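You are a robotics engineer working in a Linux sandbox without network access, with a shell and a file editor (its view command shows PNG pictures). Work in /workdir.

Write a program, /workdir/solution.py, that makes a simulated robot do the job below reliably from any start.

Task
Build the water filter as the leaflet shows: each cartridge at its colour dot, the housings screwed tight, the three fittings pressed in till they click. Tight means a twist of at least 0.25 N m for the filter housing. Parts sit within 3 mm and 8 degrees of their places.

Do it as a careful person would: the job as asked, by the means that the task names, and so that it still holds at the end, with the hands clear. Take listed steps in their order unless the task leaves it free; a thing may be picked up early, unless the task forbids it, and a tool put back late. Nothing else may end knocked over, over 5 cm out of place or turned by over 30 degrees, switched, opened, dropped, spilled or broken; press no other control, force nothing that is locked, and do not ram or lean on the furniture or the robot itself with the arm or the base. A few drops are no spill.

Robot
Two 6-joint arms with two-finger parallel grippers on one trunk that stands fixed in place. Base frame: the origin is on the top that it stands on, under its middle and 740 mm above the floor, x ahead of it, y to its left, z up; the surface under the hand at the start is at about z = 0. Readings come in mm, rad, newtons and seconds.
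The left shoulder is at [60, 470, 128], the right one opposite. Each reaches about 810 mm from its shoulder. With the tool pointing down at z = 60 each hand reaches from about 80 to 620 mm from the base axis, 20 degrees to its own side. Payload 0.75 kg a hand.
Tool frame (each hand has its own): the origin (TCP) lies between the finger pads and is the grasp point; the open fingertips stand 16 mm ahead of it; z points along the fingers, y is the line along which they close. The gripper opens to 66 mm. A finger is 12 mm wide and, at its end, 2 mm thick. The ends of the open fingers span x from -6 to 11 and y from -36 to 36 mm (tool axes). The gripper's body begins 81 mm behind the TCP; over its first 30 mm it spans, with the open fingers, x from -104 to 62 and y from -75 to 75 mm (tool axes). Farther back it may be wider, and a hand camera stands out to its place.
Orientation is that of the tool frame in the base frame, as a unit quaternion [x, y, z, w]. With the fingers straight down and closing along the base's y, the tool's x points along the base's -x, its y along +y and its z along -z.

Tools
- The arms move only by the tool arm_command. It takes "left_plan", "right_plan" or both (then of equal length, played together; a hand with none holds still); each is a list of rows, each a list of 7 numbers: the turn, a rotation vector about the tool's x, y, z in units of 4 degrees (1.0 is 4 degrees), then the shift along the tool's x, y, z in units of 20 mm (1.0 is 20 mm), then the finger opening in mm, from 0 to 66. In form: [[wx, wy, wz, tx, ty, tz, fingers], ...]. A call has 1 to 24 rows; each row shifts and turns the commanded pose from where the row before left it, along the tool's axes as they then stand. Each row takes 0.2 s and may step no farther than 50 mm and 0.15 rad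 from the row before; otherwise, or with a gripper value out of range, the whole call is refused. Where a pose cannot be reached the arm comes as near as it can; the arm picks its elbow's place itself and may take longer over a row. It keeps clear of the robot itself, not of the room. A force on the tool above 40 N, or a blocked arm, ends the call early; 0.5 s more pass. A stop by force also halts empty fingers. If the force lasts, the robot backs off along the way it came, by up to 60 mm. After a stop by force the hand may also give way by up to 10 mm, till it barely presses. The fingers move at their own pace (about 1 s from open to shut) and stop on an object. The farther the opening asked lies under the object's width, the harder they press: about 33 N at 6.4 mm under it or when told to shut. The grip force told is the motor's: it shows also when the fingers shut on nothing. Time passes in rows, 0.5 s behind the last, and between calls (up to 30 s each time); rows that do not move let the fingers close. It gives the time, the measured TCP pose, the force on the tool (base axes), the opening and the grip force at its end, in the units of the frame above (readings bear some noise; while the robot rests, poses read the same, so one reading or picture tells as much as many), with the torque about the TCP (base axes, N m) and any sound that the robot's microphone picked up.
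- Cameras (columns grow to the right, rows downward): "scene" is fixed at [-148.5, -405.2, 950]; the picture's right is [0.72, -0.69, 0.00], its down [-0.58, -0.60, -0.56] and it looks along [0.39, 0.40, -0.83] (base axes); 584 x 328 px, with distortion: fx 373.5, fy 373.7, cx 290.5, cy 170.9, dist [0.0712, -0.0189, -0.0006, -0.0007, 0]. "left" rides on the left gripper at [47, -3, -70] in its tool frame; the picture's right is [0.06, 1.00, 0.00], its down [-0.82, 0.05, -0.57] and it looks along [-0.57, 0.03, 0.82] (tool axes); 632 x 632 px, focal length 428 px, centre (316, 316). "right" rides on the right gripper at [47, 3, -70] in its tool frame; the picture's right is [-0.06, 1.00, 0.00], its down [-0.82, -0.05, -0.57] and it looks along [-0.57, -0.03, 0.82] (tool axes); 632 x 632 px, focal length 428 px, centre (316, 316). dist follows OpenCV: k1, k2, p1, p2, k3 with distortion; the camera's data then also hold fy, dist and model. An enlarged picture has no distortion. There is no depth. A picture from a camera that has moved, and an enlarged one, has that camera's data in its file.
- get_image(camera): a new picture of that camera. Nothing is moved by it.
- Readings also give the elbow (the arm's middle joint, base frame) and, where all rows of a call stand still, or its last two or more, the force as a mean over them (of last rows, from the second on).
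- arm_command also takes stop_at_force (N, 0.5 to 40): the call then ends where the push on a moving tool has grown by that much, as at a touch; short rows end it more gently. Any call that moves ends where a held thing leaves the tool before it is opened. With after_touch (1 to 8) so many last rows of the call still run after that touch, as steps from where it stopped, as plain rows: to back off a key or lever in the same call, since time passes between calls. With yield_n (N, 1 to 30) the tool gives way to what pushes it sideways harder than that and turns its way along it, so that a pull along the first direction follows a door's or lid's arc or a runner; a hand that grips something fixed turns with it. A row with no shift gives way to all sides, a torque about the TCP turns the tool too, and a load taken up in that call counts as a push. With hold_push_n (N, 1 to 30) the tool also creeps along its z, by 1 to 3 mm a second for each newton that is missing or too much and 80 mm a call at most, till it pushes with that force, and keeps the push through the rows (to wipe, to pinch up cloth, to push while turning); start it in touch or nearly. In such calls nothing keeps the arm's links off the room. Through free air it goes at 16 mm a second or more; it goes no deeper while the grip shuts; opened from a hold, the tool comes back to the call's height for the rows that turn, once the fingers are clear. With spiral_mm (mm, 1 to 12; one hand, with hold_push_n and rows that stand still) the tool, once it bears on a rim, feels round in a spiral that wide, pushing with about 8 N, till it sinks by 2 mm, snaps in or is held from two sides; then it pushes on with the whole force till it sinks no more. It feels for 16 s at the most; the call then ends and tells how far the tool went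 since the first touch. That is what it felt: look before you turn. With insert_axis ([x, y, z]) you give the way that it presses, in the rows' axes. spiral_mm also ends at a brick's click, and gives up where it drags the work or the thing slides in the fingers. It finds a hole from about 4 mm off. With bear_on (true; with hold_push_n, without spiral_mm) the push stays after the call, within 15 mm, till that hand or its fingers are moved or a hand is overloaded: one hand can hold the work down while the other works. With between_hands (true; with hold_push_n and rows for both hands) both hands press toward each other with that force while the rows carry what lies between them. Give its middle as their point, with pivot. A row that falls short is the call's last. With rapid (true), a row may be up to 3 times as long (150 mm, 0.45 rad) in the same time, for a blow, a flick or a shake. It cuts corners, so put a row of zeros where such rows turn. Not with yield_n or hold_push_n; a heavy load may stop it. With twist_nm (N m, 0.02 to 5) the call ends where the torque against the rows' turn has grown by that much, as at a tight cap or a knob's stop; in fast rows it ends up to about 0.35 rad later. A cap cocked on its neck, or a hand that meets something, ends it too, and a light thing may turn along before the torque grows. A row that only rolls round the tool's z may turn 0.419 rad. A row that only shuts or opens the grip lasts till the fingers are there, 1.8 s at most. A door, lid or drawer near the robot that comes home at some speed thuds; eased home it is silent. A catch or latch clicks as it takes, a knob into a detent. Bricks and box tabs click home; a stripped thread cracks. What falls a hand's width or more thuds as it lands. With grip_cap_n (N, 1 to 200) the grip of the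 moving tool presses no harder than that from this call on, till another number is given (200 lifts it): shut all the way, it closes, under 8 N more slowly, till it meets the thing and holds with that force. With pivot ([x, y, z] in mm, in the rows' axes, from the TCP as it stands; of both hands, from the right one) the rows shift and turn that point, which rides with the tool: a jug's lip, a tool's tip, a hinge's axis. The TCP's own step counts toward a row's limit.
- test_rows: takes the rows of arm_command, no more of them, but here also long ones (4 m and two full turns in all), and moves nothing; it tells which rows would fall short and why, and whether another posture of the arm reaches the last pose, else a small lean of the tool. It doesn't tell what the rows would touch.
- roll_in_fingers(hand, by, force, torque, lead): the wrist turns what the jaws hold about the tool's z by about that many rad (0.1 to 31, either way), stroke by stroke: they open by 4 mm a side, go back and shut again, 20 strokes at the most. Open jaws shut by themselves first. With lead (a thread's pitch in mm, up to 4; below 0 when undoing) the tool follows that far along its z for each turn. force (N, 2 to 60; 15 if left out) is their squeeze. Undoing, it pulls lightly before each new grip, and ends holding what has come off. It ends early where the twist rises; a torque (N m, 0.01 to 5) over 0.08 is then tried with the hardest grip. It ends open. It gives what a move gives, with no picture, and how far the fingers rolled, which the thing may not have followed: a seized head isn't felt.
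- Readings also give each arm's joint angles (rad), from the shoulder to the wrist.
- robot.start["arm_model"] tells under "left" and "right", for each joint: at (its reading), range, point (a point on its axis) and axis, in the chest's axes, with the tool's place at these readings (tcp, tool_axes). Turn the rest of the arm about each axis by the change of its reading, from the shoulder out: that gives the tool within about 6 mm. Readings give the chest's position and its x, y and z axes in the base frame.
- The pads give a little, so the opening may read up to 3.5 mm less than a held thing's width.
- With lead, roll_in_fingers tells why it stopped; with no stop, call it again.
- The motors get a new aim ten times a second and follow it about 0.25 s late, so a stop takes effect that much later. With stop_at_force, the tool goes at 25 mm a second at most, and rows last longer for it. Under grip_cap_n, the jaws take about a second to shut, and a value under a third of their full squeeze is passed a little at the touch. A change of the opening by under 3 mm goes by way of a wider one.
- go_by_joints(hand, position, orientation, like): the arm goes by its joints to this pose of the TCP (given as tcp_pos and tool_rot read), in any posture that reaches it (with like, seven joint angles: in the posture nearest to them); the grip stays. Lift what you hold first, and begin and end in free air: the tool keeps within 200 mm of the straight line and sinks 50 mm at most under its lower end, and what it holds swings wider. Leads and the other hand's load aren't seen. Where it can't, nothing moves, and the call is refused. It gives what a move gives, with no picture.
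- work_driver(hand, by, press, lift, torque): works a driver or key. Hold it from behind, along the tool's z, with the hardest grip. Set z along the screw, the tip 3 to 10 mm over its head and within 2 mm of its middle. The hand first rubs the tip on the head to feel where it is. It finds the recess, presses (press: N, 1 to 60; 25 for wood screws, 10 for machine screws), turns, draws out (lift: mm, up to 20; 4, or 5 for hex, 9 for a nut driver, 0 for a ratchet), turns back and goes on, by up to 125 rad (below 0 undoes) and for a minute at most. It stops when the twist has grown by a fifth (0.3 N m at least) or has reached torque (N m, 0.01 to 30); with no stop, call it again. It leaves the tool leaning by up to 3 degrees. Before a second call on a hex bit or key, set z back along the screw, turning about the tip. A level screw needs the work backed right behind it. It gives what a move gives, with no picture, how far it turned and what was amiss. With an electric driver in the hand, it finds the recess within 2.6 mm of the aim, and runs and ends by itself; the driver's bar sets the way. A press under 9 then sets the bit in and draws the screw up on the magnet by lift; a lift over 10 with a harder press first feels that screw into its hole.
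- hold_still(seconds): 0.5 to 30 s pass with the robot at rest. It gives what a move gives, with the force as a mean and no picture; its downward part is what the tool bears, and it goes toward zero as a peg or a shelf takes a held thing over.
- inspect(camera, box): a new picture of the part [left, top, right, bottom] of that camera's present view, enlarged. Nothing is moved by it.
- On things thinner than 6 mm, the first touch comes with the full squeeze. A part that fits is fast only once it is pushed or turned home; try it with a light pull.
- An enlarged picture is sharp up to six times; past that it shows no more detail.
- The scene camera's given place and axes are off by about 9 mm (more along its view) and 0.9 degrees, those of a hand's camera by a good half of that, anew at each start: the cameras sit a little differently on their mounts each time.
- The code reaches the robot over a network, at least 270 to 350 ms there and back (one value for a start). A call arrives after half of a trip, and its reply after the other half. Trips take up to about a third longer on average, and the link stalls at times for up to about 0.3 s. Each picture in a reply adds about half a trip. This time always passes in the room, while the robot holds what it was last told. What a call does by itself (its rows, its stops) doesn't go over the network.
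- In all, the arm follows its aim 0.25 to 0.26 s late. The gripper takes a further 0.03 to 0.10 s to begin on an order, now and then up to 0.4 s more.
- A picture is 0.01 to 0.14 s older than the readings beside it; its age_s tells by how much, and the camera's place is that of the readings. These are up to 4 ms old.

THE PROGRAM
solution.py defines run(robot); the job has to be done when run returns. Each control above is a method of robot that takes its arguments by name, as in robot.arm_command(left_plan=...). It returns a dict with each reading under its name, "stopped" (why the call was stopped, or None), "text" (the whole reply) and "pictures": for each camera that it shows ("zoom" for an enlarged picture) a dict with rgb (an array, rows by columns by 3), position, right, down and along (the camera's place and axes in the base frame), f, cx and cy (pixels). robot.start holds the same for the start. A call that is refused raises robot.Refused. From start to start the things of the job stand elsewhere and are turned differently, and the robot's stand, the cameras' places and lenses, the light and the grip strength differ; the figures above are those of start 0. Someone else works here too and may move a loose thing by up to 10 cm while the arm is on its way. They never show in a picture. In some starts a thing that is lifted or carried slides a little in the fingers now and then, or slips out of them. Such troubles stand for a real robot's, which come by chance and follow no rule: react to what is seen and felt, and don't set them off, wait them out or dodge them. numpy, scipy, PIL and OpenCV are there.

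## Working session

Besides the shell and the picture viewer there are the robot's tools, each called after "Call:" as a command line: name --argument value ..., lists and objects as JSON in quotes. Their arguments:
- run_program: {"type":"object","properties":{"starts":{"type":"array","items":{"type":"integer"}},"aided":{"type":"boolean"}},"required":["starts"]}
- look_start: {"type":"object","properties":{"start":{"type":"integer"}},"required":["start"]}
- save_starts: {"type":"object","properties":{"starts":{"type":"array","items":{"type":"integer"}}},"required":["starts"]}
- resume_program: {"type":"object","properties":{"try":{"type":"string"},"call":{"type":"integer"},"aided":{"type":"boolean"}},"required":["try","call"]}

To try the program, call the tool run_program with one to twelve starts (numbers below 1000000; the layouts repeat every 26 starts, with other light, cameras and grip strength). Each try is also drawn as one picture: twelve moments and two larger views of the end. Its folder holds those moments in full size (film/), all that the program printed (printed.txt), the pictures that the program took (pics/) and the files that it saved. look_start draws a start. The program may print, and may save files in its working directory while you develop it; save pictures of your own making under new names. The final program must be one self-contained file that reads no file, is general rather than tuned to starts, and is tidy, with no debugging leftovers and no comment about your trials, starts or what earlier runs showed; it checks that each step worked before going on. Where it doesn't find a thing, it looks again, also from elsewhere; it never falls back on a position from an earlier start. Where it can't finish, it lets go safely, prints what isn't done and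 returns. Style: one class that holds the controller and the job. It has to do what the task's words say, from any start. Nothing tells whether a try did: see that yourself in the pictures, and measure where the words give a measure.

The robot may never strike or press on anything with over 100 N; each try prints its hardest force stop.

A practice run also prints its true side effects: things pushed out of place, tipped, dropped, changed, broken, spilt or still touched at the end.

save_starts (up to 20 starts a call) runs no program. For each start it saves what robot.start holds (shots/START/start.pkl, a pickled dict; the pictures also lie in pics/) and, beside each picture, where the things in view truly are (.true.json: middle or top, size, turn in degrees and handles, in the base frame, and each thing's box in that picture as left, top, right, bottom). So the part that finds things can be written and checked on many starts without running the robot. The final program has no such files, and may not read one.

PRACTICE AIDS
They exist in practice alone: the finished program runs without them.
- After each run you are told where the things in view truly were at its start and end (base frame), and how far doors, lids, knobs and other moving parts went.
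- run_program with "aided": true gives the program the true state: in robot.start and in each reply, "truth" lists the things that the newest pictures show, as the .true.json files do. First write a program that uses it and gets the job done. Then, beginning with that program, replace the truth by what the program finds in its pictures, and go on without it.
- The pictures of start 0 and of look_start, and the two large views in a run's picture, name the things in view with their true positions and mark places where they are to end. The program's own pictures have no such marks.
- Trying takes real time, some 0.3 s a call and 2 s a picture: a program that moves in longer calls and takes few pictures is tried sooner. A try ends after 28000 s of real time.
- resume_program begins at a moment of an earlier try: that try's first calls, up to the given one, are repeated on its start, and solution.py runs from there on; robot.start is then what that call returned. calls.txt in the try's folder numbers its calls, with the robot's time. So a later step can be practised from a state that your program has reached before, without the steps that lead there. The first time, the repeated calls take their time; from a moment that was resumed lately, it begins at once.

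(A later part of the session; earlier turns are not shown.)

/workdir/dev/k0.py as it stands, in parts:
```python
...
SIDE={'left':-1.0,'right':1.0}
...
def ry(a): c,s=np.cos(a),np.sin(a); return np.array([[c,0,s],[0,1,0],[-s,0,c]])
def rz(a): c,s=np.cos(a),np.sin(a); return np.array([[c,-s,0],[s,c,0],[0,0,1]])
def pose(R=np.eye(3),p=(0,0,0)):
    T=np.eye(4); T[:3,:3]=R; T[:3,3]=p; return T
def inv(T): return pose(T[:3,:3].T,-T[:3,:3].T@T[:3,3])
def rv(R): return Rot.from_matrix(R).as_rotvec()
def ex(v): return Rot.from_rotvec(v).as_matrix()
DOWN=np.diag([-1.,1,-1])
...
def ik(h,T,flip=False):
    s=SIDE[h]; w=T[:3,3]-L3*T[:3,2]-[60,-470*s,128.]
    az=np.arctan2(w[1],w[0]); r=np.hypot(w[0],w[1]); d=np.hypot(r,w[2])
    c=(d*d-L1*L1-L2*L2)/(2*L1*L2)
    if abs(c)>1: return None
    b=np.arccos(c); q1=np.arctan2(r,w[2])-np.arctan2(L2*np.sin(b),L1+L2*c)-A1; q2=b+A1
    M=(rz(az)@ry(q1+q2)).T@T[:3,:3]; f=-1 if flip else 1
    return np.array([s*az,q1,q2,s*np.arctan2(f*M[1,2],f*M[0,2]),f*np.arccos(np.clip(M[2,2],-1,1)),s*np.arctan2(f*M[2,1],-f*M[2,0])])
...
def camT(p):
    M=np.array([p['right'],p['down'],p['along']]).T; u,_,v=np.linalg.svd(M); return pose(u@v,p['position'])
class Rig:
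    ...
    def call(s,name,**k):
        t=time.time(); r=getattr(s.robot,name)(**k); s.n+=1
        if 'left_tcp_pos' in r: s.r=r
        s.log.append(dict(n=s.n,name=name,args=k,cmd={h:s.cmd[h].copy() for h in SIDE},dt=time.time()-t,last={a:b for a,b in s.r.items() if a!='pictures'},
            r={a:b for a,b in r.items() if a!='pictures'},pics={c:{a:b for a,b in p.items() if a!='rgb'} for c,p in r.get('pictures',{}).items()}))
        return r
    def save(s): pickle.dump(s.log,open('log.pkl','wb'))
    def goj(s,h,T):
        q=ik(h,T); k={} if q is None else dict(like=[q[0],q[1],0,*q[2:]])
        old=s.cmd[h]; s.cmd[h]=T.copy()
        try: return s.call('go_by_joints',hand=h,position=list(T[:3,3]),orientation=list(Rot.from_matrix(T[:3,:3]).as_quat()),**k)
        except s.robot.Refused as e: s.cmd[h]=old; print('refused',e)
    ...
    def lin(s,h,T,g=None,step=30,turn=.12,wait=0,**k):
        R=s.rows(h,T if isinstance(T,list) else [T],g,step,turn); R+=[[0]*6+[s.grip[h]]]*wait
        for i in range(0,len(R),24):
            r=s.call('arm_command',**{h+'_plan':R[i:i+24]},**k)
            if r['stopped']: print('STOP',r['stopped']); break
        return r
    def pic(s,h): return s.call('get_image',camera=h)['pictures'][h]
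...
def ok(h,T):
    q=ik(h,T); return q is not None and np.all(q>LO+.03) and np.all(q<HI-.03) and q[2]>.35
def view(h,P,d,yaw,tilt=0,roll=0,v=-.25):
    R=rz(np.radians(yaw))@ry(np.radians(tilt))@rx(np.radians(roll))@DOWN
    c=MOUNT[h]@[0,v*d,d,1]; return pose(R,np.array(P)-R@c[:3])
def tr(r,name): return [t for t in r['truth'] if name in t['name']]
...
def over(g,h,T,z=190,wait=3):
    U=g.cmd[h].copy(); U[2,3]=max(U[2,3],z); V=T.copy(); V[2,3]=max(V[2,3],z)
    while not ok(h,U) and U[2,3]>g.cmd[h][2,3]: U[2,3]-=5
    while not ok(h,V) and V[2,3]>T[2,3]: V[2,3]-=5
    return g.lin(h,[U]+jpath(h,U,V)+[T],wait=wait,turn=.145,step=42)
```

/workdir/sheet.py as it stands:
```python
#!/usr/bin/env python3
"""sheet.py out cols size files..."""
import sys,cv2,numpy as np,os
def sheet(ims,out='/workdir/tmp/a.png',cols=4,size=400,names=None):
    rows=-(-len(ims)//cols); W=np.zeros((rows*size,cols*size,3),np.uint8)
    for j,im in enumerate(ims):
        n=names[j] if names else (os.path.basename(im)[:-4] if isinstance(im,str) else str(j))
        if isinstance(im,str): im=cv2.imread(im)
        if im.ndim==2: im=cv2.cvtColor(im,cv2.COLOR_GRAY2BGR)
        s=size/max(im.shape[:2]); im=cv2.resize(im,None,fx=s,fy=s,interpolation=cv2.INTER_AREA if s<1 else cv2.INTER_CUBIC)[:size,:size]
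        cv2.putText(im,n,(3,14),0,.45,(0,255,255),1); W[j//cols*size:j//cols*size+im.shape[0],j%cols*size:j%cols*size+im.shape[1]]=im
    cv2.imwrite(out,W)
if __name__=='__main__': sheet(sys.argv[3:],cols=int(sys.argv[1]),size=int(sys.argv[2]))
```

Call:
run_program --starts '[0]' --aided true

```text
start 0: the program ran to its end; ended at 176 s after 103 calls; force stops 0; side effects: none; picture: runs/006_start0/film.png
truly, at the start (base frame, mm): water filter base middle [303.0, 78.0, 26.0], turned 5.0 degrees; housing seal middle [283.0, 277.0, 31.0], turned -90.0 degrees; orange filter cartridge middle [412.0, 496.0, 50.0], turned 147.0 degrees; housing seal middle [368.0, 277.0, 31.0], turned -90.0 degrees; black filter cartridge middle [593.0, 461.0, 50.0], turned 16.0 degrees; housing seal middle [453.0, 277.0, 31.0], turned -90.0 degrees; green filter cartridge middle [192.0, 309.0, 50.0], turned -112.0 degrees; filter housing middle [274.0, -300.0, 80.0], turned -136.0 degrees; filter housing middle [365.0, -277.0, 80.0], turned -71.0 degrees; filter housing middle [456.0, -311.0, 80.0], turned 105.0 degrees; inlet elbow middle [329.0, -119.0, 8.0], turned 63.0 degrees; filter spout middle [194.0, -92.0, 10.0], turned 101.0 degrees; housing board middle [368.0, -310.0, 10.0], turned -90.0 degrees; cartridge board middle [368.0, 330.0, 14.0], turned -90.0 degrees; water filter leaflet middle [627.0, 11.0, 133.0], turned -90.0 degrees
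truly, at the end (base frame, mm): water filter base middle [303.0, 78.0, 26.0], turned 5.0 degrees; housing seal middle [283.0, 277.0, 31.0], turned -90.0 degrees; orange filter cartridge middle [412.0, 496.0, 50.0], turned 147.0 degrees; housing seal middle [368.0, 277.0, 31.0], turned -90.0 degrees; black filter cartridge middle [593.0, 461.0, 50.0], turned 16.0 degrees; housing seal middle [453.0, 277.0, 31.0], turned -90.0 degrees; green filter cartridge middle [192.0, 309.0, 50.0], turned -112.0 degrees; filter housing middle [274.0, -300.0, 80.0], turned -136.0 degrees; filter housing middle [365.0, -277.0, 80.0], turned -71.0 degrees; filter housing middle [456.0, -311.0, 80.0], turned 105.0 degrees; inlet elbow middle [329.0, -119.0, 8.0], turned 63.0 degrees; filter spout middle [194.0, -92.0, 10.0], turned 101.0 degrees; drain stopper middle [221.0, -431.0, 16.0], turned -126.0 degrees; housing board middle [368.0, -310.0, 10.0], turned -90.0 degrees; cartridge board middle [368.0, 330.0, 14.0], turned -90.0 degrees
no left [303, 78, 30] 270 -90 20
no right [303, 78, 30] 280 90 0
no right [303, 78, 30] 280 45 0
no right [303, 78, 30] 280 135 0
```

```bash
cd /workdir; ls runs/006_start0/pics/*zoom.png | wc -l; python3 sheet.py 4 500 $(ls runs/006_start0/pics/*zoom.png | head -12)
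```

```text
19
```

View /workdir/tmp/a.png

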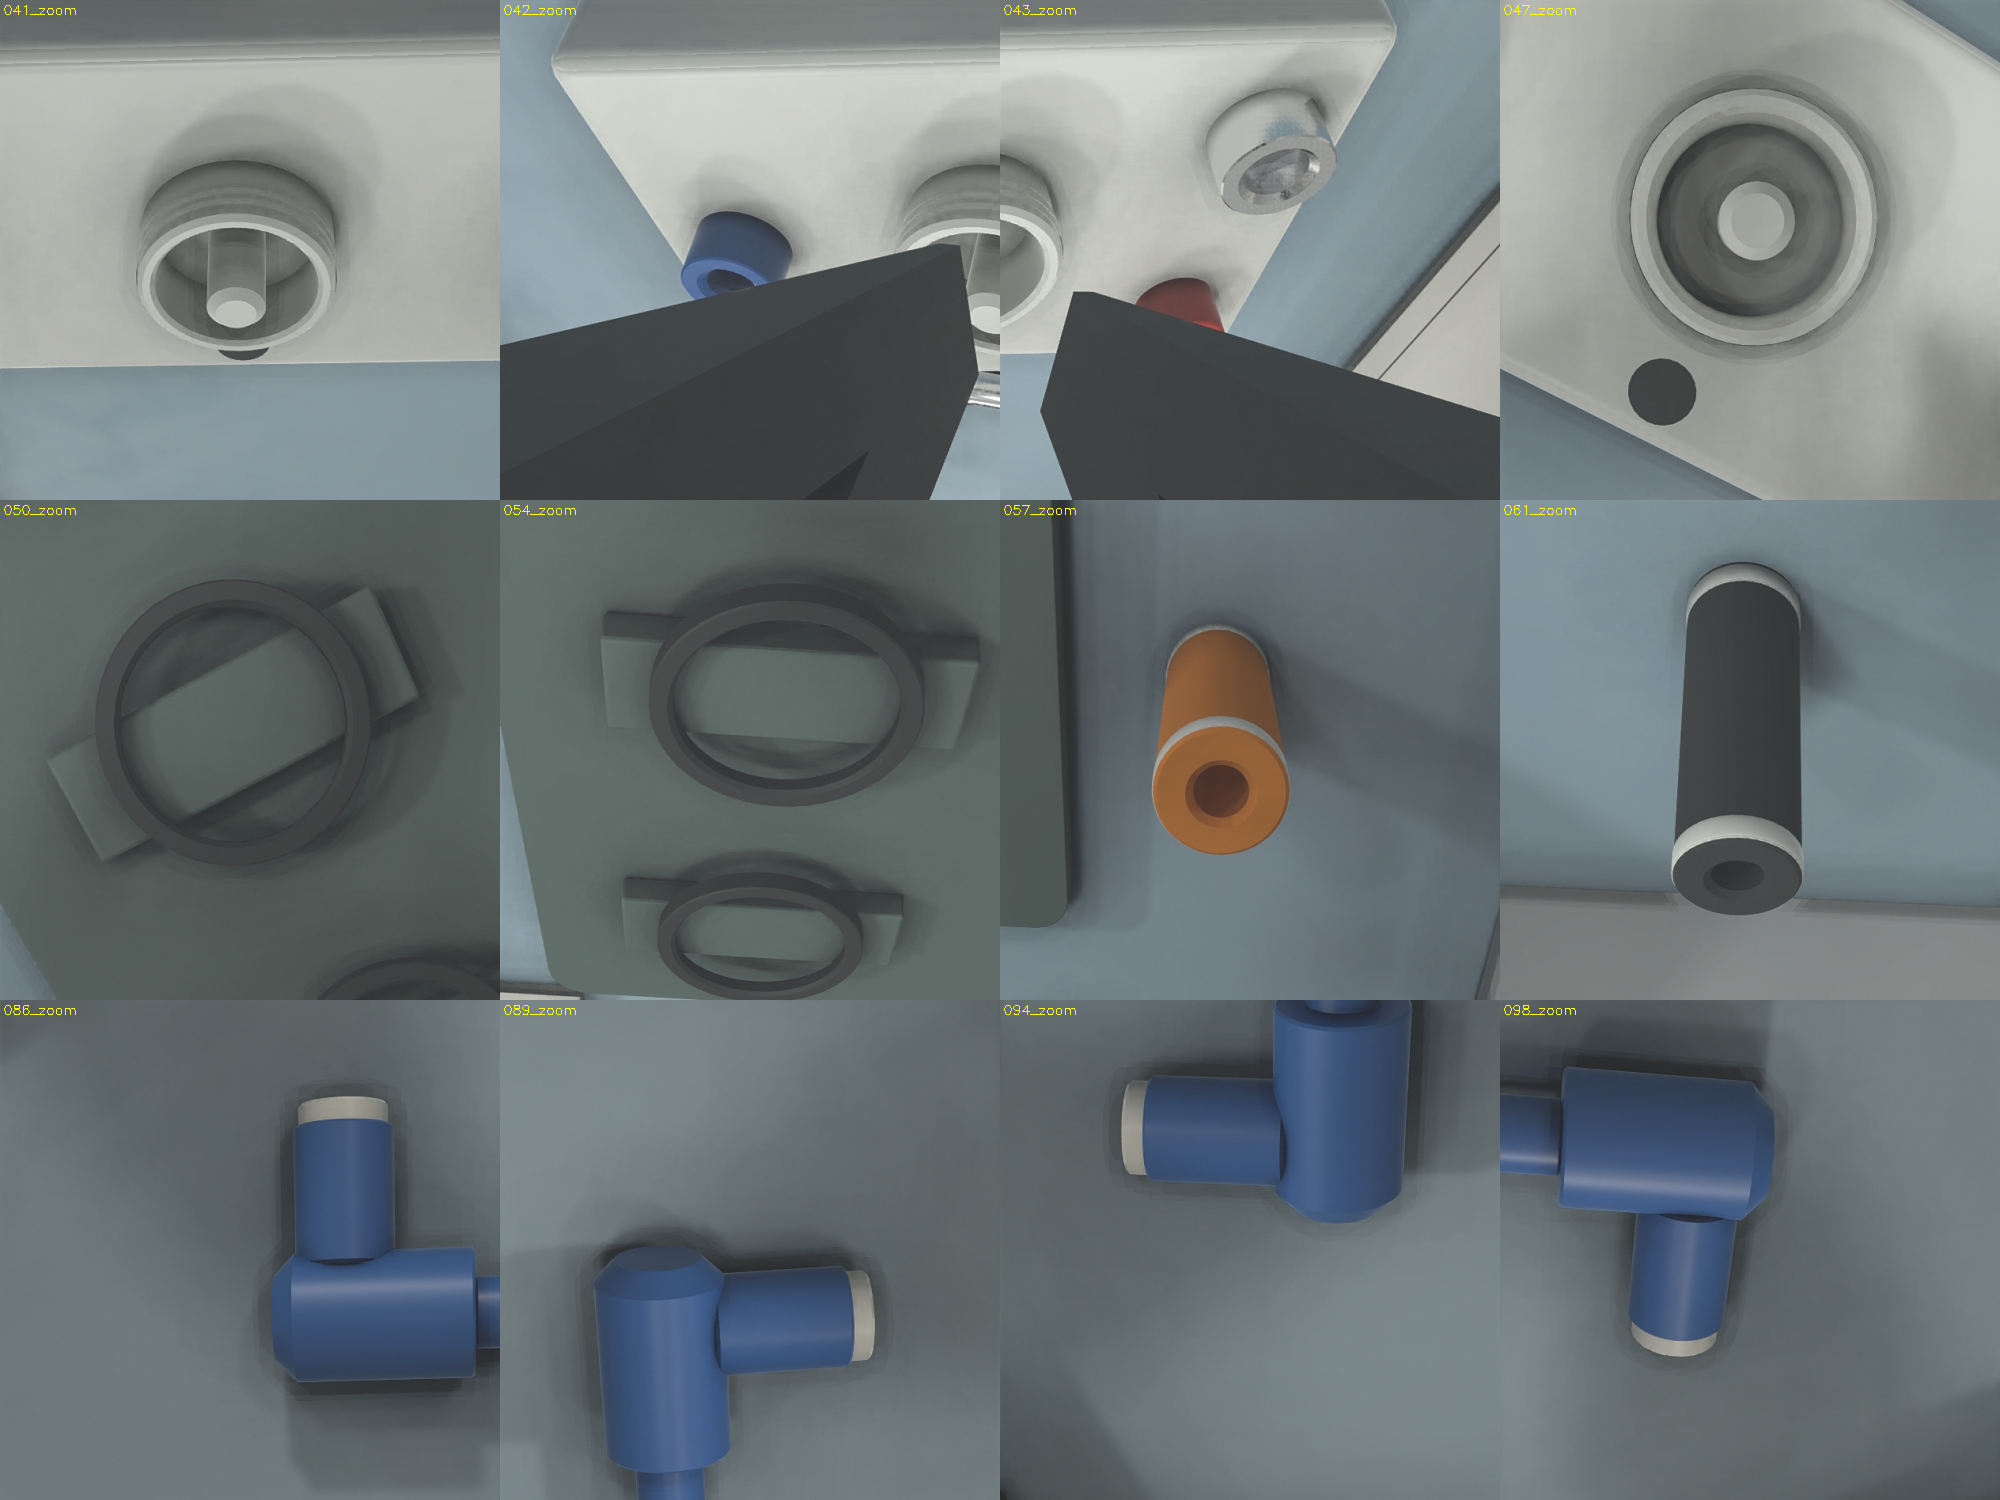

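```bash
cd /workdir; python3 sheet.py 4 500 $(ls runs/006_start0/pics/*zoom.png | tail -7) $(ls runs/006_start0/pics/*right.png | tail -1)
```

```text
(no output)
```

View /workdir/tmp/a.png

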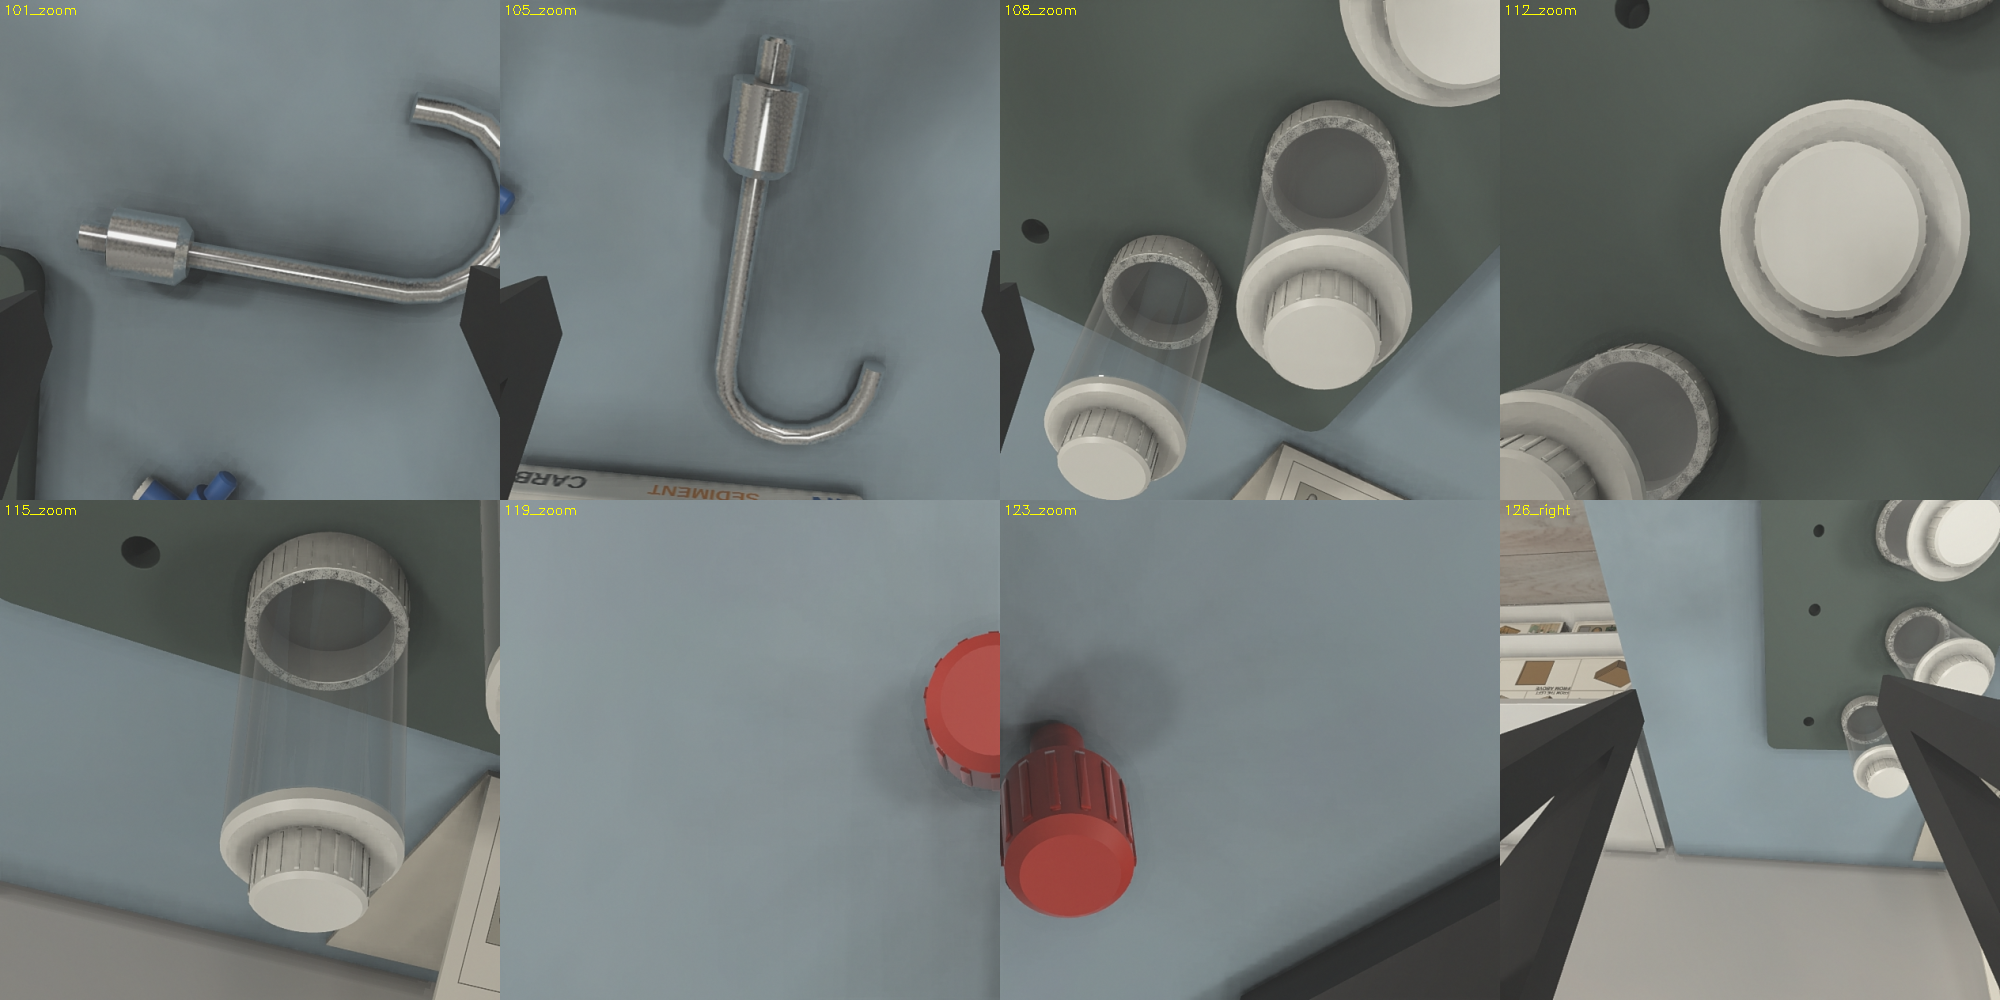

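```bash
cd /workdir; cat > dev/off.py <<'E'
import sys,glob,json,cv2,os; sys.path.insert(0,'/workdir/dev'); sys.path.insert(0,'/workdir')
from k0 import *
from sheet import sheet
np.set_printoptions(precision=2,suppress=True,linewidth=200)
def load(run):
    """pictures of a run, with the readings before them"""
    L=pickle.load(open(f'/workdir/runs/{run}/log.pkl','rb'))
    fs=[f for f in sorted(glob.glob(f'/workdir/runs/{run}/pics/*.png'),key=lambda f:int(os.path.basename(f).split('_')[0])) if not os.path.basename(f).startswith('000')]
    out=[]
    for e in L:
        for c,p in e['pics'].items():
            f=fs.pop(0); p=dict(p); p['file']=f; p['name']=os.path.basename(f)[:-4]; p['rgb']=cv2.imread(f)[...,::-1].copy(); p['h']=e['args'].get('camera'); p['last']=e['last']; p['zoom']=c=='zoom'; p['cmd']=e['cmd']; p['truth']=e['r'].get('truth'); p['n']=e['n']; p['e']=e
            out.append(p)
    return out
def proj(p,X): return np.stack([p['cx']+p['f']*X[...,0]/X[...,2],p['cy']+p['f']*X[...,1]/X[...,2]],-1)-.5
def ap(T,X): return np.asarray(X)@T[:3,:3].T+T[:3,3]
E
python3 - <<'E'
import sys; sys.path.insert(0,'/workdir/dev')
from off import *
ims=[]
for i in range(32):
    ims.append(cv2.imread(f'/workdir/shots/{i}/pics/000_{"left" if i%2 else "right"}.png'))
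sheet(ims,cols=8,size=240)
E
```

```text
(no output)
```

View /workdir/tmp/a.png

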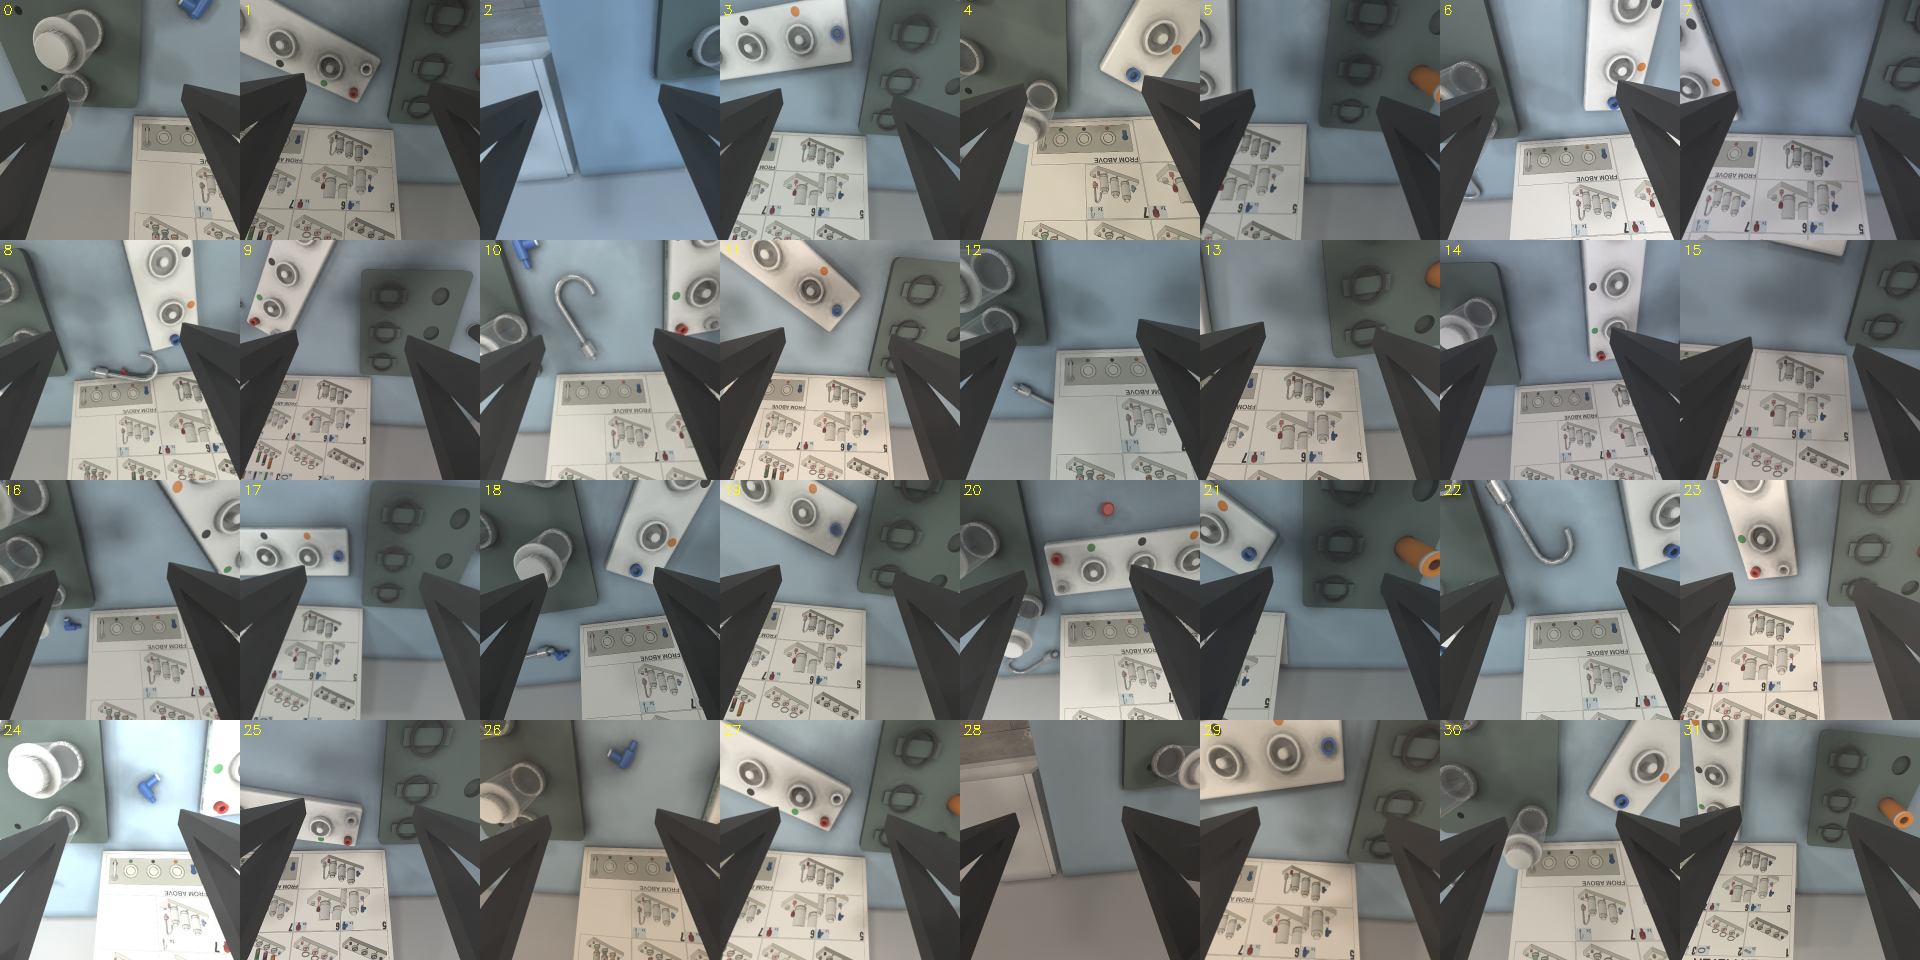

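```bash
cd /workdir; cat > dev/geo1.py <<'E'
from off import *
import itertools
from scipy.optimize import least_squares
def wb(rgb):
    im=rgb.astype(np.float32); ref=np.median(np.concatenate([im[540:600,5:25].reshape(-1,3),im[540:600,612:630].reshape(-1,3),im[290:320,10:50].reshape(-1,3),im[290:320,590:630].reshape(-1,3)]),0)
    return im*(ref.mean()/ref)
def blobs(m,amin=15):
    n,lab,st,c=cv2.connectedComponentsWithStats(m.astype(np.uint8))
    return [c[i] for i in range(1,n) if amin<st[i,4]<6000 and st[i,4]>.45*st[i,2]*st[i,3]]
def coarse(p):
    im=cv2.GaussianBlur(wb(p['rgb']),(0,0),1); r,g,b=np.log(im+8).transpose(2,0,1); y=im.mean(2)
    bg=cv2.morphologyEx(y,cv2.MORPH_CLOSE,np.ones((45,45)))
    C=[blobs((r-b>.45)&(g-b>.2)),blobs((y<.5*bg)&(bg>120)),blobs((g-r>.25)&(g-b>.2)),blobs(b-r>.55),blobs((r-g>.45)&(g-b<.15))]
    X=np.array([[-85,-40,30],[0,-40,30],[85,-40,30],[-143,0,38],[143,-28,38]],float)
    K=np.array([[p['f'],0,p['cx']-.5],[0,p['f'],p['cy']-.5],[0,0,1]]); Tc=camT(p)
    b=[t for t in p['truth'] if 'base' in t['name']]
    if not b: return
    B=pose(rz(np.radians(b[0]['yaw'])),[*b[0]['centre'][:2],0]); T=inv(Tc)@B
    U=proj(p,ap(T,X)); best=None
    for k in range(5):
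        for c in C[k]:
            d=c-U[k]
            if np.linalg.norm(d)>90: continue
            m=[]
            for j in range(5):
                if C[j]:
                    e=[np.linalg.norm(cc-U[j]-d) for cc in C[j]]
                    if min(e)<28: m.append((j,C[j][int(np.argmin(e))],min(e)))
            sc=len(m)-sum(x[2] for x in m)/100
            if best is None or sc>best[0]: best=(sc,m)
    if best is None or len(best[1])<3: return
    J=[m[0] for m in best[1]]; V=np.array([m[1] for m in best[1]])
    f=lambda x:np.r_[(proj(p,ap(T@pose(ex(x[:3]),x[3:]),X[J]))-V).ravel(),x[:3]/.05,x[3:]/30]
    x=least_squares(f,np.zeros(6),loss='soft_l1').x
    return T@pose(ex(x[:3]),x[3:])
G0=dict(top=30,dy=-40,dr=7,px=85,nr=19,nz=46,bx=-143,by=0,br=9.5,bz=42,rx=143,ry=-28,rr=8.5,rz=42,sx=143,sy=28,sr=11,sz=42,spz=52,spr=4.5,no=21.5)
def circ(c,r,n=32):
    a=np.arange(n)*2*np.pi/n; N=np.c_[np.cos(a),np.sin(a),0*a]; return np.array(c)+r*N,N
def model(G,eye):
    """points, outward normals, channel, sign (+1: brighter outside)"""
    out=[]
    for i in(-1,0,1):
        out.append((*circ([i*G['px'],G['dy'],G['top']],G['dr']),0,1,None))
        out.append((*circ([i*G['px'],0,G['nz']],G['nr'],48),0,1,'far'))
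        out.append((*circ([i*G['px'],0,G['nz']],G['no'],48),0,-1,'near'))
    for k in 'br':
        out.append((*circ([G[k+'x'],G[k+'y'],G[k+'z']],G[k+'r']),0,1,'far'))
        out.append((*circ([G[k+'x'],G[k+'y'],G['top']],G[k+'r']),0,1,'near'))
    P=[];N=[];S=[];V=[];ID=[]
    for j,(p,n,ch,s,side) in enumerate(out):
        d=eye-p; c=(d*n).sum(1)/np.linalg.norm(d,axis=1)
        P.append(p);N.append(n);S.append(np.full(len(p),s));V.append(np.ones(len(p),bool) if side is None else (c<-.05 if side=='far' else c>.1)); ID.append(np.full(len(p),j))
    return [np.concatenate(a) for a in(P,N,S,V,ID)]
def search(p,Y,U,n,S,rng):
    t=np.arange(-rng-1,rng+1.01,.5); Q=(U[:,None]+n[:,None]*t[None,:,None]).astype(np.float32)
    pr=cv2.remap(Y,Q[...,0],Q[...,1],cv2.INTER_CUBIC,borderValue=np.nan); g=(pr[:,2:]-pr[:,:-2])*S[:,None]; bad=~np.isfinite(g).all(1); g=np.nan_to_num(g)
    k=np.clip(g.argmax(1),1,g.shape[1]-2); i=np.arange(len(k)); a,b,c=g[i,k-1],g[i,k],g[i,k+1]
    return t[k+1]+np.clip(.25*(a-c)/np.minimum(a-2*b+c,-1e-6),-.5,.5),(b>5)&~bad
def obs(p,T,G,rng):
    if 'Y' not in p:
        Y=cv2.GaussianBlur(p['rgb'].astype(np.float32).min(2),(0,0),.7)
        n,lab,st,_=cv2.connectedComponentsWithStats(cv2.morphologyEx(((p['rgb'].max(2)<85)&(np.ptp(p['rgb'],axis=2)<14)).astype(np.uint8),cv2.MORPH_OPEN,np.ones((5,5))))
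        m=(st[lab,4]>12000)&(lab>0); Y[cv2.dilate(m.astype(np.uint8),np.ones((7,7)))>0]=np.nan; p['Y']=Y
    P,N,S,V,ID=model(G,inv(T)[:3,3]); U=proj(p,ap(T,P)); t=proj(p,ap(T,P+.1*np.cross([0,0,1],N)))-U; n=np.c_[t[:,1],-t[:,0]]; n/=np.linalg.norm(n,axis=1)[:,None]
    n*=np.sign((n*(proj(p,ap(T,P+.1*N))-U)).sum(1))[:,None]
    d,good=search(p,p['Y'],U,n,S,rng); good&=V
    return good,(U+n*d[:,None])[good],n[good],P[good]
def refine(p,T,G):
    for rng in(10,6,4,2.5,2):
        good,Q,n,P=obs(p,T,G,rng)
        s=least_squares(lambda x:np.r_[((proj(p,ap(T@pose(ex(x[:3]),x[3:]),P))-Q)*n).sum(1),x[:3]*10,x[3:]/20],np.zeros(6),loss='cauchy',f_scale=rng/5,x_scale=[.01]*3+[1]*3); T=T@pose(ex(s.x[:3]),s.x[3:])
    return T,np.median(abs(s.fun)),good.sum()
if __name__=='__main__':
    Ps=[p for p in load('006_start0') if not p['zoom']]; G=dict(G0); Q=[]
    for p in Ps:
        T=coarse(p)
        if T is not None: p['T']=T; Q.append(p)
    keys=[k for k in G if k not in('top','px','sx','sy','sr','sz','spz','spr')]
    for it in range(5):
        for p in Q: p['T'],p['res'],p['cnt']=refine(p,p['T'],G)
        O=[obs(p,p['T'],G,5 if it<2 else 2.5) for p in Q]
        def f(x):
            H=dict(G); H.update(zip(keys,x[:len(keys)])); P=model(H,np.zeros(3))[0]; y=x[len(keys):].reshape(-1,6)
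            return np.concatenate([((proj(p,ap(p['T']@pose(ex(v[:3]/100),v[3:]),P[o[0]]))-o[1])*o[2]).sum(1) for p,o,v in zip(Q,O,y)])
        x=least_squares(f,np.r_[[G[k] for k in keys],np.zeros(6*len(Q))],loss='soft_l1',f_scale=.5,max_nfev=12).x
        G.update(zip(keys,x[:len(keys)]))
        for p,v in zip(Q,x[len(keys):].reshape(-1,6)): p['T']=p['T']@pose(ex(v[:3]/100),v[3:])
    print({k:round(float(v),2) for k,v in G.items()})
    B=pose(rz(np.radians(5)),[303,78,0])
    for p in Q:
        E=inv(camT(p))@B@inv(p['T']); print(p['name'],round(p['res'],2),p['cnt'],E[:3,3],np.degrees(rv(E[:3,:3])))
E
cd dev; time python3 geo1.py
```

```text
{'top': 30.0, 'dy': -37.68, 'dr': 6.85, 'px': 85.0, 'nr': 18.56, 'nz': 45.49, 'bx': -145.11, 'by': 0.43, 'br': 9.9, 'bz': 43.63, 'rx': 144.92, 'ry': -27.71, 'rr': 8.91, 'rz': 43.22, 'sx': 143.0, 'sy': 28.0, 'sr': 11.0, 'sz': 42.0, 'spz': 52.0, 'spr': 4.5, 'no': 21.74}
006_left 0.12 163 [-2.83  4.99 -1.99] [-0.81  0.34 -0.48]
008_left 0.13 167 [-0.84  4.31 -2.1 ] [-0.87  0.05 -0.73]
011_left 0.12 240 [-6.59  2.75 -4.5 ] [-1.3   0.44 -0.4 ]
013_left 0.19 229 [-2.55  7.7  -2.71] [0.87 1.68 0.68]
016_left 0.19 263 [-2.06  4.56 -5.14] [1.11 1.8  0.25]
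019_left 0.13 251 [ 1.54  6.64 -7.68] [2.24 0.72 0.12]
023_left 0.14 198 [-3.9  -0.66 -2.79] [-1.04 -0.14 -0.52]
026_left 0.12 252 [-1.29  0.46 -4.38] [ 0.12 -1.01 -0.48]
030_left 0.18 212 [-0.79  5.05 -1.24] [1.51 0.22 0.98]
033_left 0.15 265 [-5.59  7.91 -1.76] [-0.8  -0.33  0.62]
035_left 0.14 256 [-6.79  1.97 -2.78] [-0.65  0.62  0.95]
046_left 0.16 189 [-8.02  5.07 -3.39] [-0.37  2.21  0.27]
076_right 0.08 216 [-3.94  2.94  5.1 ] [ 4.26  0.03 -5.45]
078_right 0.1 239 [-3.53 -3.57  7.33] [-3.71 -0.29 -5.27]
082_right 0.11 257 [-8.62  0.88  6.1 ] [ 3.39  5.29 -0.34]
085_right 0.1 164 [ 4.22  6.26 -0.18] [ 1.6  -5.43 -2.18]
104_right 0.11 165 [-8.76  5.94 -0.33] [ 3.91 -2.05 -4.94]
real	0m9.403s
user	0m12.450s
sys	0m0.422s
```

```bash
cd /workdir; cat > dev/e3.py <<'E'
def run(robot):
    g=Rig(robot); rng=np.random.default_rng(1)
    b=tr(robot.start,'base')[0]; B=pose(rz(np.radians(b['yaw'])),[*b['centre'][:2],0])
    try:
        for h in SIDE: g.goj(h,pose(DOWN,[330,-470*SIDE[h],250]))
        for h in SIDE:
            Ts=[]
            while len(Ts)<36:
                P=(B@[rng.uniform(-70,70),0,30,1])[:3]
                T=view(h,P,rng.uniform(200,420),rng.uniform(-180,180),rng.uniform(-45,45),rng.uniform(-30,30),v=rng.uniform(-.35,-.15))
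                if not ok(h,T): continue
                q=ik(h,T)
                if T[0,3]>420 or T[0,3]<170 or T[2,3]<(110 if abs(T[1,3])<110 else 200) or T[2,2]>-.65 or q[4]<.4: continue
                Ts.append(T)
            Ts.sort(key=lambda T:ik(h,T)[5]+rng.normal()*.5)
            for T in Ts:
                over(g,h,T,z=200,wait=2); g.pic(h)
            over(g,h,pose(DOWN,[330,-470*SIDE[h],250]))
        h='left'; n=B[:3,1]*np.sign(B[:3,1]@[1,1,0]); P=B[:3,3]+n*85+[0,0,35]
        az=np.arctan2(P[1]-470,P[0]-60); R=rz(az)@ry(-.15)@DOWN
        g.grip[h]=0; over(g,h,pose(R,P))
        for i in range(1,12):
            r=g.lin(h,pose(R,P-n*10*i),step=5); b=tr(g.call('get_image',camera='scene'),'base')[0]
            print(r['left_tcp_pos'],r['left_contact_force'],b['centre'],b['yaw'])
            if np.linalg.norm(r['left_contact_force'])>25 or r['stopped']: break
    finally: g.save()
E
cat dev/k0.py dev/e3.py > solution.py
```

```text
(no output)
```

Call:
run_program --starts '[14,19,40]' --aided true

```text
start 14: the program ran to its end; ended at 300 s after 174 calls; force stops 0; side effects: filter base is still touched; picture: runs/007_start14/film.png
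truly, at the start (base frame, mm): water filter base middle [273.0, 28.0, 26.0], turned 6.0 degrees; housing seal middle [236.0, 274.0, 31.0], turned -89.0 degrees; orange filter cartridge middle [297.0, 473.0, 50.0], turned -166.0 degrees; housing seal middle [321.0, 275.0, 31.0], turned -89.0 degrees; black filter cartridge middle [374.0, 473.0, 50.0], turned -111.0 degrees; housing seal middle [406.0, 276.0, 31.0], turned -89.0 degrees; green filter cartridge middle [235.0, 387.0, 55.0], turned -89.0 degrees; filter housing middle [266.0, -312.0, 80.0], turned -117.0 degrees; filter housing middle [311.0, -218.0, 80.0], turned 178.0 degrees; filter housing middle [416.0, -289.0, 80.0], turned 165.0 degrees; inlet elbow middle [481.0, -462.0, 8.0], turned -30.0 degrees; filter spout middle [263.0, -552.0, 9.0], turned -90.0 degrees; drain stopper middle [179.0, -230.0, 16.0], turned -91.0 degrees; cartridge board middle [321.0, 328.0, 14.0], turned -89.0 degrees; housing board middle [364.0, -290.0, 10.0], turned -92.0 degrees; water filter leaflet middle [618.0, 10.0, 133.0], turned -90.0 degrees
truly, at the end (base frame, mm): water filter base middle [287.0, -41.0, 26.0], turned 4.0 degrees; housing seal middle [236.0, 274.0, 31.0], turned -89.0 degrees; orange filter cartridge middle [297.0, 473.0, 50.0], turned -166.0 degrees; housing seal middle [321.0, 275.0, 31.0], turned -89.0 degrees; black filter cartridge middle [374.0, 473.0, 50.0], turned -111.0 degrees; housing seal middle [406.0, 276.0, 31.0], turned -89.0 degrees; green filter cartridge middle [235.0, 387.0, 55.0], turned -89.0 degrees; filter housing middle [266.0, -312.0, 80.0], turned -117.0 degrees; filter housing middle [311.0, -218.0, 80.0], turned 178.0 degrees; filter housing middle [416.0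, -289.0, 80.0], turned 165.0 degrees; inlet elbow middle [481.0, -462.0, 8.0], turned -30.0 degrees; filter spout middle [263.0, -552.0, 9.0], turned -90.0 degrees; drain stopper middle [179.0, -230.0, 16.0], turned -91.0 degrees; housing board middle [364.0, -290.0, 10.0], turned -92.0 degrees; cartridge board middle [321.0, 328.0, 14.0], turned -89.0 degrees; water filter leaflet middle [618.0, 10.0, 133.0], turned -90.0 degrees
[263.6, 108.4, 26.3] [-1.7, 3.0, 0.5] [273.0, 28.0, 26.0] 6.0
[264.9, 99.3, 26.3] [-0.1, 3.4, -0.2] [273.0, 28.0, 26.0] 6.0
[266.4, 89.8, 26.9] [-1.0, 2.1, -0.3] [273.0, 28.0, 26.0] 6.0
[267.1, 84.7, 26.4] [-3.7, 8.9, 3.8] [274.0, 27.0, 26.0] 6.0
[270.2, 75.1, 26.7] [-2.1, 8.4, 3.3] [276.0, 17.0, 26.0] 5.0
[272.8, 65.3, 27.0] [-0.9, 7.6, 2.7] [278.0, 7.0, 26.0] 5.0
[274.6, 56.0, 26.9] [-2.4, 9.5, 6.4] [280.0, -2.0, 26.0] 5.0
[276.9, 46.1, 27.1] [-0.3, 7.4, 1.4] [282.0, -12.0, 26.0] 5.0
[278.7, 36.2, 27.3] [-3.7, 10.8, 7.1] [284.0, -21.0, 26.0] 5.0
[280.3, 25.9, 27.3] [-1.8, 9.3, 4.9] [285.0, -32.0, 26.0] 4.0
[282.1, 16.3, 27.5] [-4.6, 11.6, 9.4] [287.0, -41.0, 26.0] 4.0

start 19: the program ran to its end; ended at 341 s after 174 calls; force stops 0; side effects: filter base is still touched; picture: runs/007_start19/film.png
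truly, at the start (base frame, mm): water filter base middle [273.0, -7.0, 26.0], turned -111.0 degrees; housing seal middle [243.0, 255.0, 31.0], turned -92.0 degrees; orange filter cartridge middle [357.0, 439.0, 50.0], turned -60.0 degrees; housing seal middle [328.0, 252.0, 31.0], turned -92.0 degrees; housing seal middle [413.0, 250.0, 31.0], turned -92.0 degrees; green filter cartridge middle [246.0, 368.0, 55.0], turned -92.0 degrees; filter housing middle [288.0, -295.0, 80.0], turned -65.0 degrees; filter housing middle [368.0, -250.0, 80.0], turned -90.0 degrees; filter housing middle [445.0, -281.0, 80.0], turned 0.0 degrees; inlet elbow middle [602.0, -267.0, 8.0], turned 28.0 degrees; filter spout middle [568.0, -426.0, 10.0], turned 49.0 degrees; drain stopper middle [102.0, -328.0, 16.0], turned 16.0 degrees; cartridge board middle [329.0, 305.0, 14.0], turned -92.0 degrees; housing board middle [368.0, -310.0, 10.0], turned -90.0 degrees; water filter leaflet middle [618.0, 10.0, 133.0], turned -90.0 degrees
truly, at the end (base frame, mm): water filter base middle [201.0, 22.0, 26.0], turned -108.0 degrees; housing seal middle [243.0, 255.0, 31.0], turned -92.0 degrees; orange filter cartridge middle [357.0, 439.0, 50.0], turned -60.0 degrees; housing seal middle [328.0, 252.0, 31.0], turned -92.0 degrees; black filter cartridge middle [557.0, 490.0, 50.0], turned 20.0 degrees; housing seal middle [413.0, 250.0, 31.0], turned -92.0 degrees; green filter cartridge middle [246.0, 368.0, 55.0], turned -92.0 degrees; filter housing middle [288.0, -295.0, 80.0], turned -65.0 degrees; filter housing middle [368.0, -250.0, 80.0], turned -90.0 degrees; filter housing middle [445.0, -281.0, 80.0], turned 0.0 degrees; inlet elbow middle [602.0, -267.0, 8.0],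 turned 28.0 degrees; filter spout middle [568.0, -426.0, 10.0], turned 49.0 degrees; housing board middle [368.0, -310.0, 10.0], turned -90.0 degrees; cartridge board middle [329.0, 305.0, 14.0], turned -92.0 degrees; water filter leaflet middle [618.0, 10.0, 133.0], turned -90.0 degrees
[344.3, -29.3, 13.5] [4.3, -5.4, -0.8] [273.0, -7.0, 26.0] -111.0
[340.9, -25.3, 15.2] [4.9, -7.5, -0.9] [272.0, -6.0, 26.0] -111.0
[335.6, -20.4, 18.3] [6.2, -6.1, 0.1] [268.0, -3.0, 26.0] -110.0
[329.4, -15.9, 20.5] [7.5, -5.5, 2.7] [262.0, 0.0, 26.0] -110.0
[322.3, -11.6, 21.7] [7.6, -6.1, 1.5] [255.0, 3.0, 26.0] -110.0
[313.6, -7.7, 22.3] [6.4, -5.1, 1.8] [246.0, 6.0, 26.0] -109.0
[304.7, -4.1, 22.8] [7.2, -3.6, 2.5] [237.0, 10.0, 26.0] -109.0
[296.3, -1.0, 23.1] [7.4, -4.3, 2.3] [229.0, 13.0, 26.0] -109.0
[287.1, 2.3, 23.5] [7.8, -5.3, 2.4] [220.0, 16.0, 26.0] -108.0
[278.1, 5.6, 24.1] [6.7, -3.4, 2.1] [210.0, 19.0, 26.0] -108.0
[268.5, 8.4, 24.2] [6.9, -3.9, 1.6] [201.0, 21.0, 26.0] -108.0

start 40: the program ran to its end; ended at 316 s after 174 calls; force stops 0; side effects: filter base is still touched; picture: runs/007_start40/film.png
truly, at the start (base frame, mm): water filter base middle [273.0, 28.0, 26.0], turned 7.0 degrees; housing seal middle [236.0, 274.0, 31.0], turned -89.0 degrees; orange filter cartridge middle [297.0, 474.0, 50.0], turned -166.0 degrees; housing seal middle [321.0, 275.0, 31.0], turned -89.0 degrees; black filter cartridge middle [374.0, 473.0, 50.0], turned -111.0 degrees; housing seal middle [406.0, 276.0, 31.0], turned -89.0 degrees; green filter cartridge middle [235.0, 387.0, 55.0], turned -89.0 degrees; filter housing middle [267.0, -312.0, 80.0], turned -117.0 degrees; filter housing middle [311.0, -217.0, 80.0], turned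 178.0 degrees; filter housing middle [416.0, -288.0, 80.0], turned 165.0 degrees; inlet elbow middle [481.0, -462.0, 8.0], turned -30.0 degrees; filter spout middle [264.0, -552.0, 9.0], turned -90.0 degrees; cartridge board middle [321.0, 328.0, 14.0], turned -89.0 degrees; housing board middle [364.0, -290.0, 10.0], turned -92.0 degrees; water filter leaflet middle [618.0, 10.0, 133.0], turned -90.0 degrees
truly, at the end (base frame, mm): water filter base middle [288.0, -41.0, 26.0], turned 6.0 degrees; housing seal middle [236.0, 274.0, 31.0], turned -89.0 degrees; orange filter cartridge middle [297.0, 474.0, 50.0], turned -166.0 degrees; housing seal middle [321.0, 275.0, 31.0], turned -89.0 degrees; green filter cartridge middle [235.0, 387.0, 55.0], turned -89.0 degrees; filter housing middle [267.0, -312.0, 80.0], turned -117.0 degrees; filter housing middle [311.0, -217.0, 80.0], turned 178.0 degrees; filter housing middle [416.0, -288.0, 80.0], turned 165.0 degrees; inlet elbow middle [481.0, -462.0, 8.0], turned -30.0 degrees; filter spout middle [264.0, -552.0, 9.0], turned -90.0 degrees; housing board middle [364.0, -290.0, 10.0], turned -92.0 degrees; cartridge board middle [321.0, 328.0, 14.0], turned -89.0 degrees; water filter leaflet middle [618.0, 10.0, 133.0], turned -90.0 degrees
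[262.6, 109.3, 26.7] [-0.8, 2.5, 0.4] [273.0, 28.0, 26.0] 7.0
[263.9, 99.5, 25.6] [-1.6, 2.5, -0.4] [273.0, 28.0, 26.0] 7.0
[266.0, 90.0, 25.5] [-1.6, 2.3, 1.4] [273.0, 28.0, 26.0] 7.0
[267.6, 84.5, 26.1] [-4.0, 8.1, 3.6] [274.0, 27.0, 26.0] 6.0
[270.1, 74.9, 26.3] [-4.2, 10.7, 7.8] [277.0, 17.0, 26.0] 6.0
[272.7, 65.9, 26.4] [-2.6, 10.9, 6.0] [279.0, 8.0, 26.0] 6.0
[274.8, 55.9, 26.5] [-3.3, 10.4, 5.0] [281.0, -2.0, 26.0] 6.0
[276.7, 46.5, 26.5] [-3.7, 11.4, 6.2] [283.0, -11.0, 26.0] 6.0
[278.7, 35.8, 26.5] [-3.4, 11.8, 7.4] [285.0, -22.0, 26.0] 6.0
[280.6, 26.0, 26.6] [-2.8, 11.0, 7.9] [287.0, -32.0, 26.0] 6.0
[282.3, 17.4, 26.9] [-2.9, 12.3, 6.5] [288.0, -41.0, 26.0] 6.0
```

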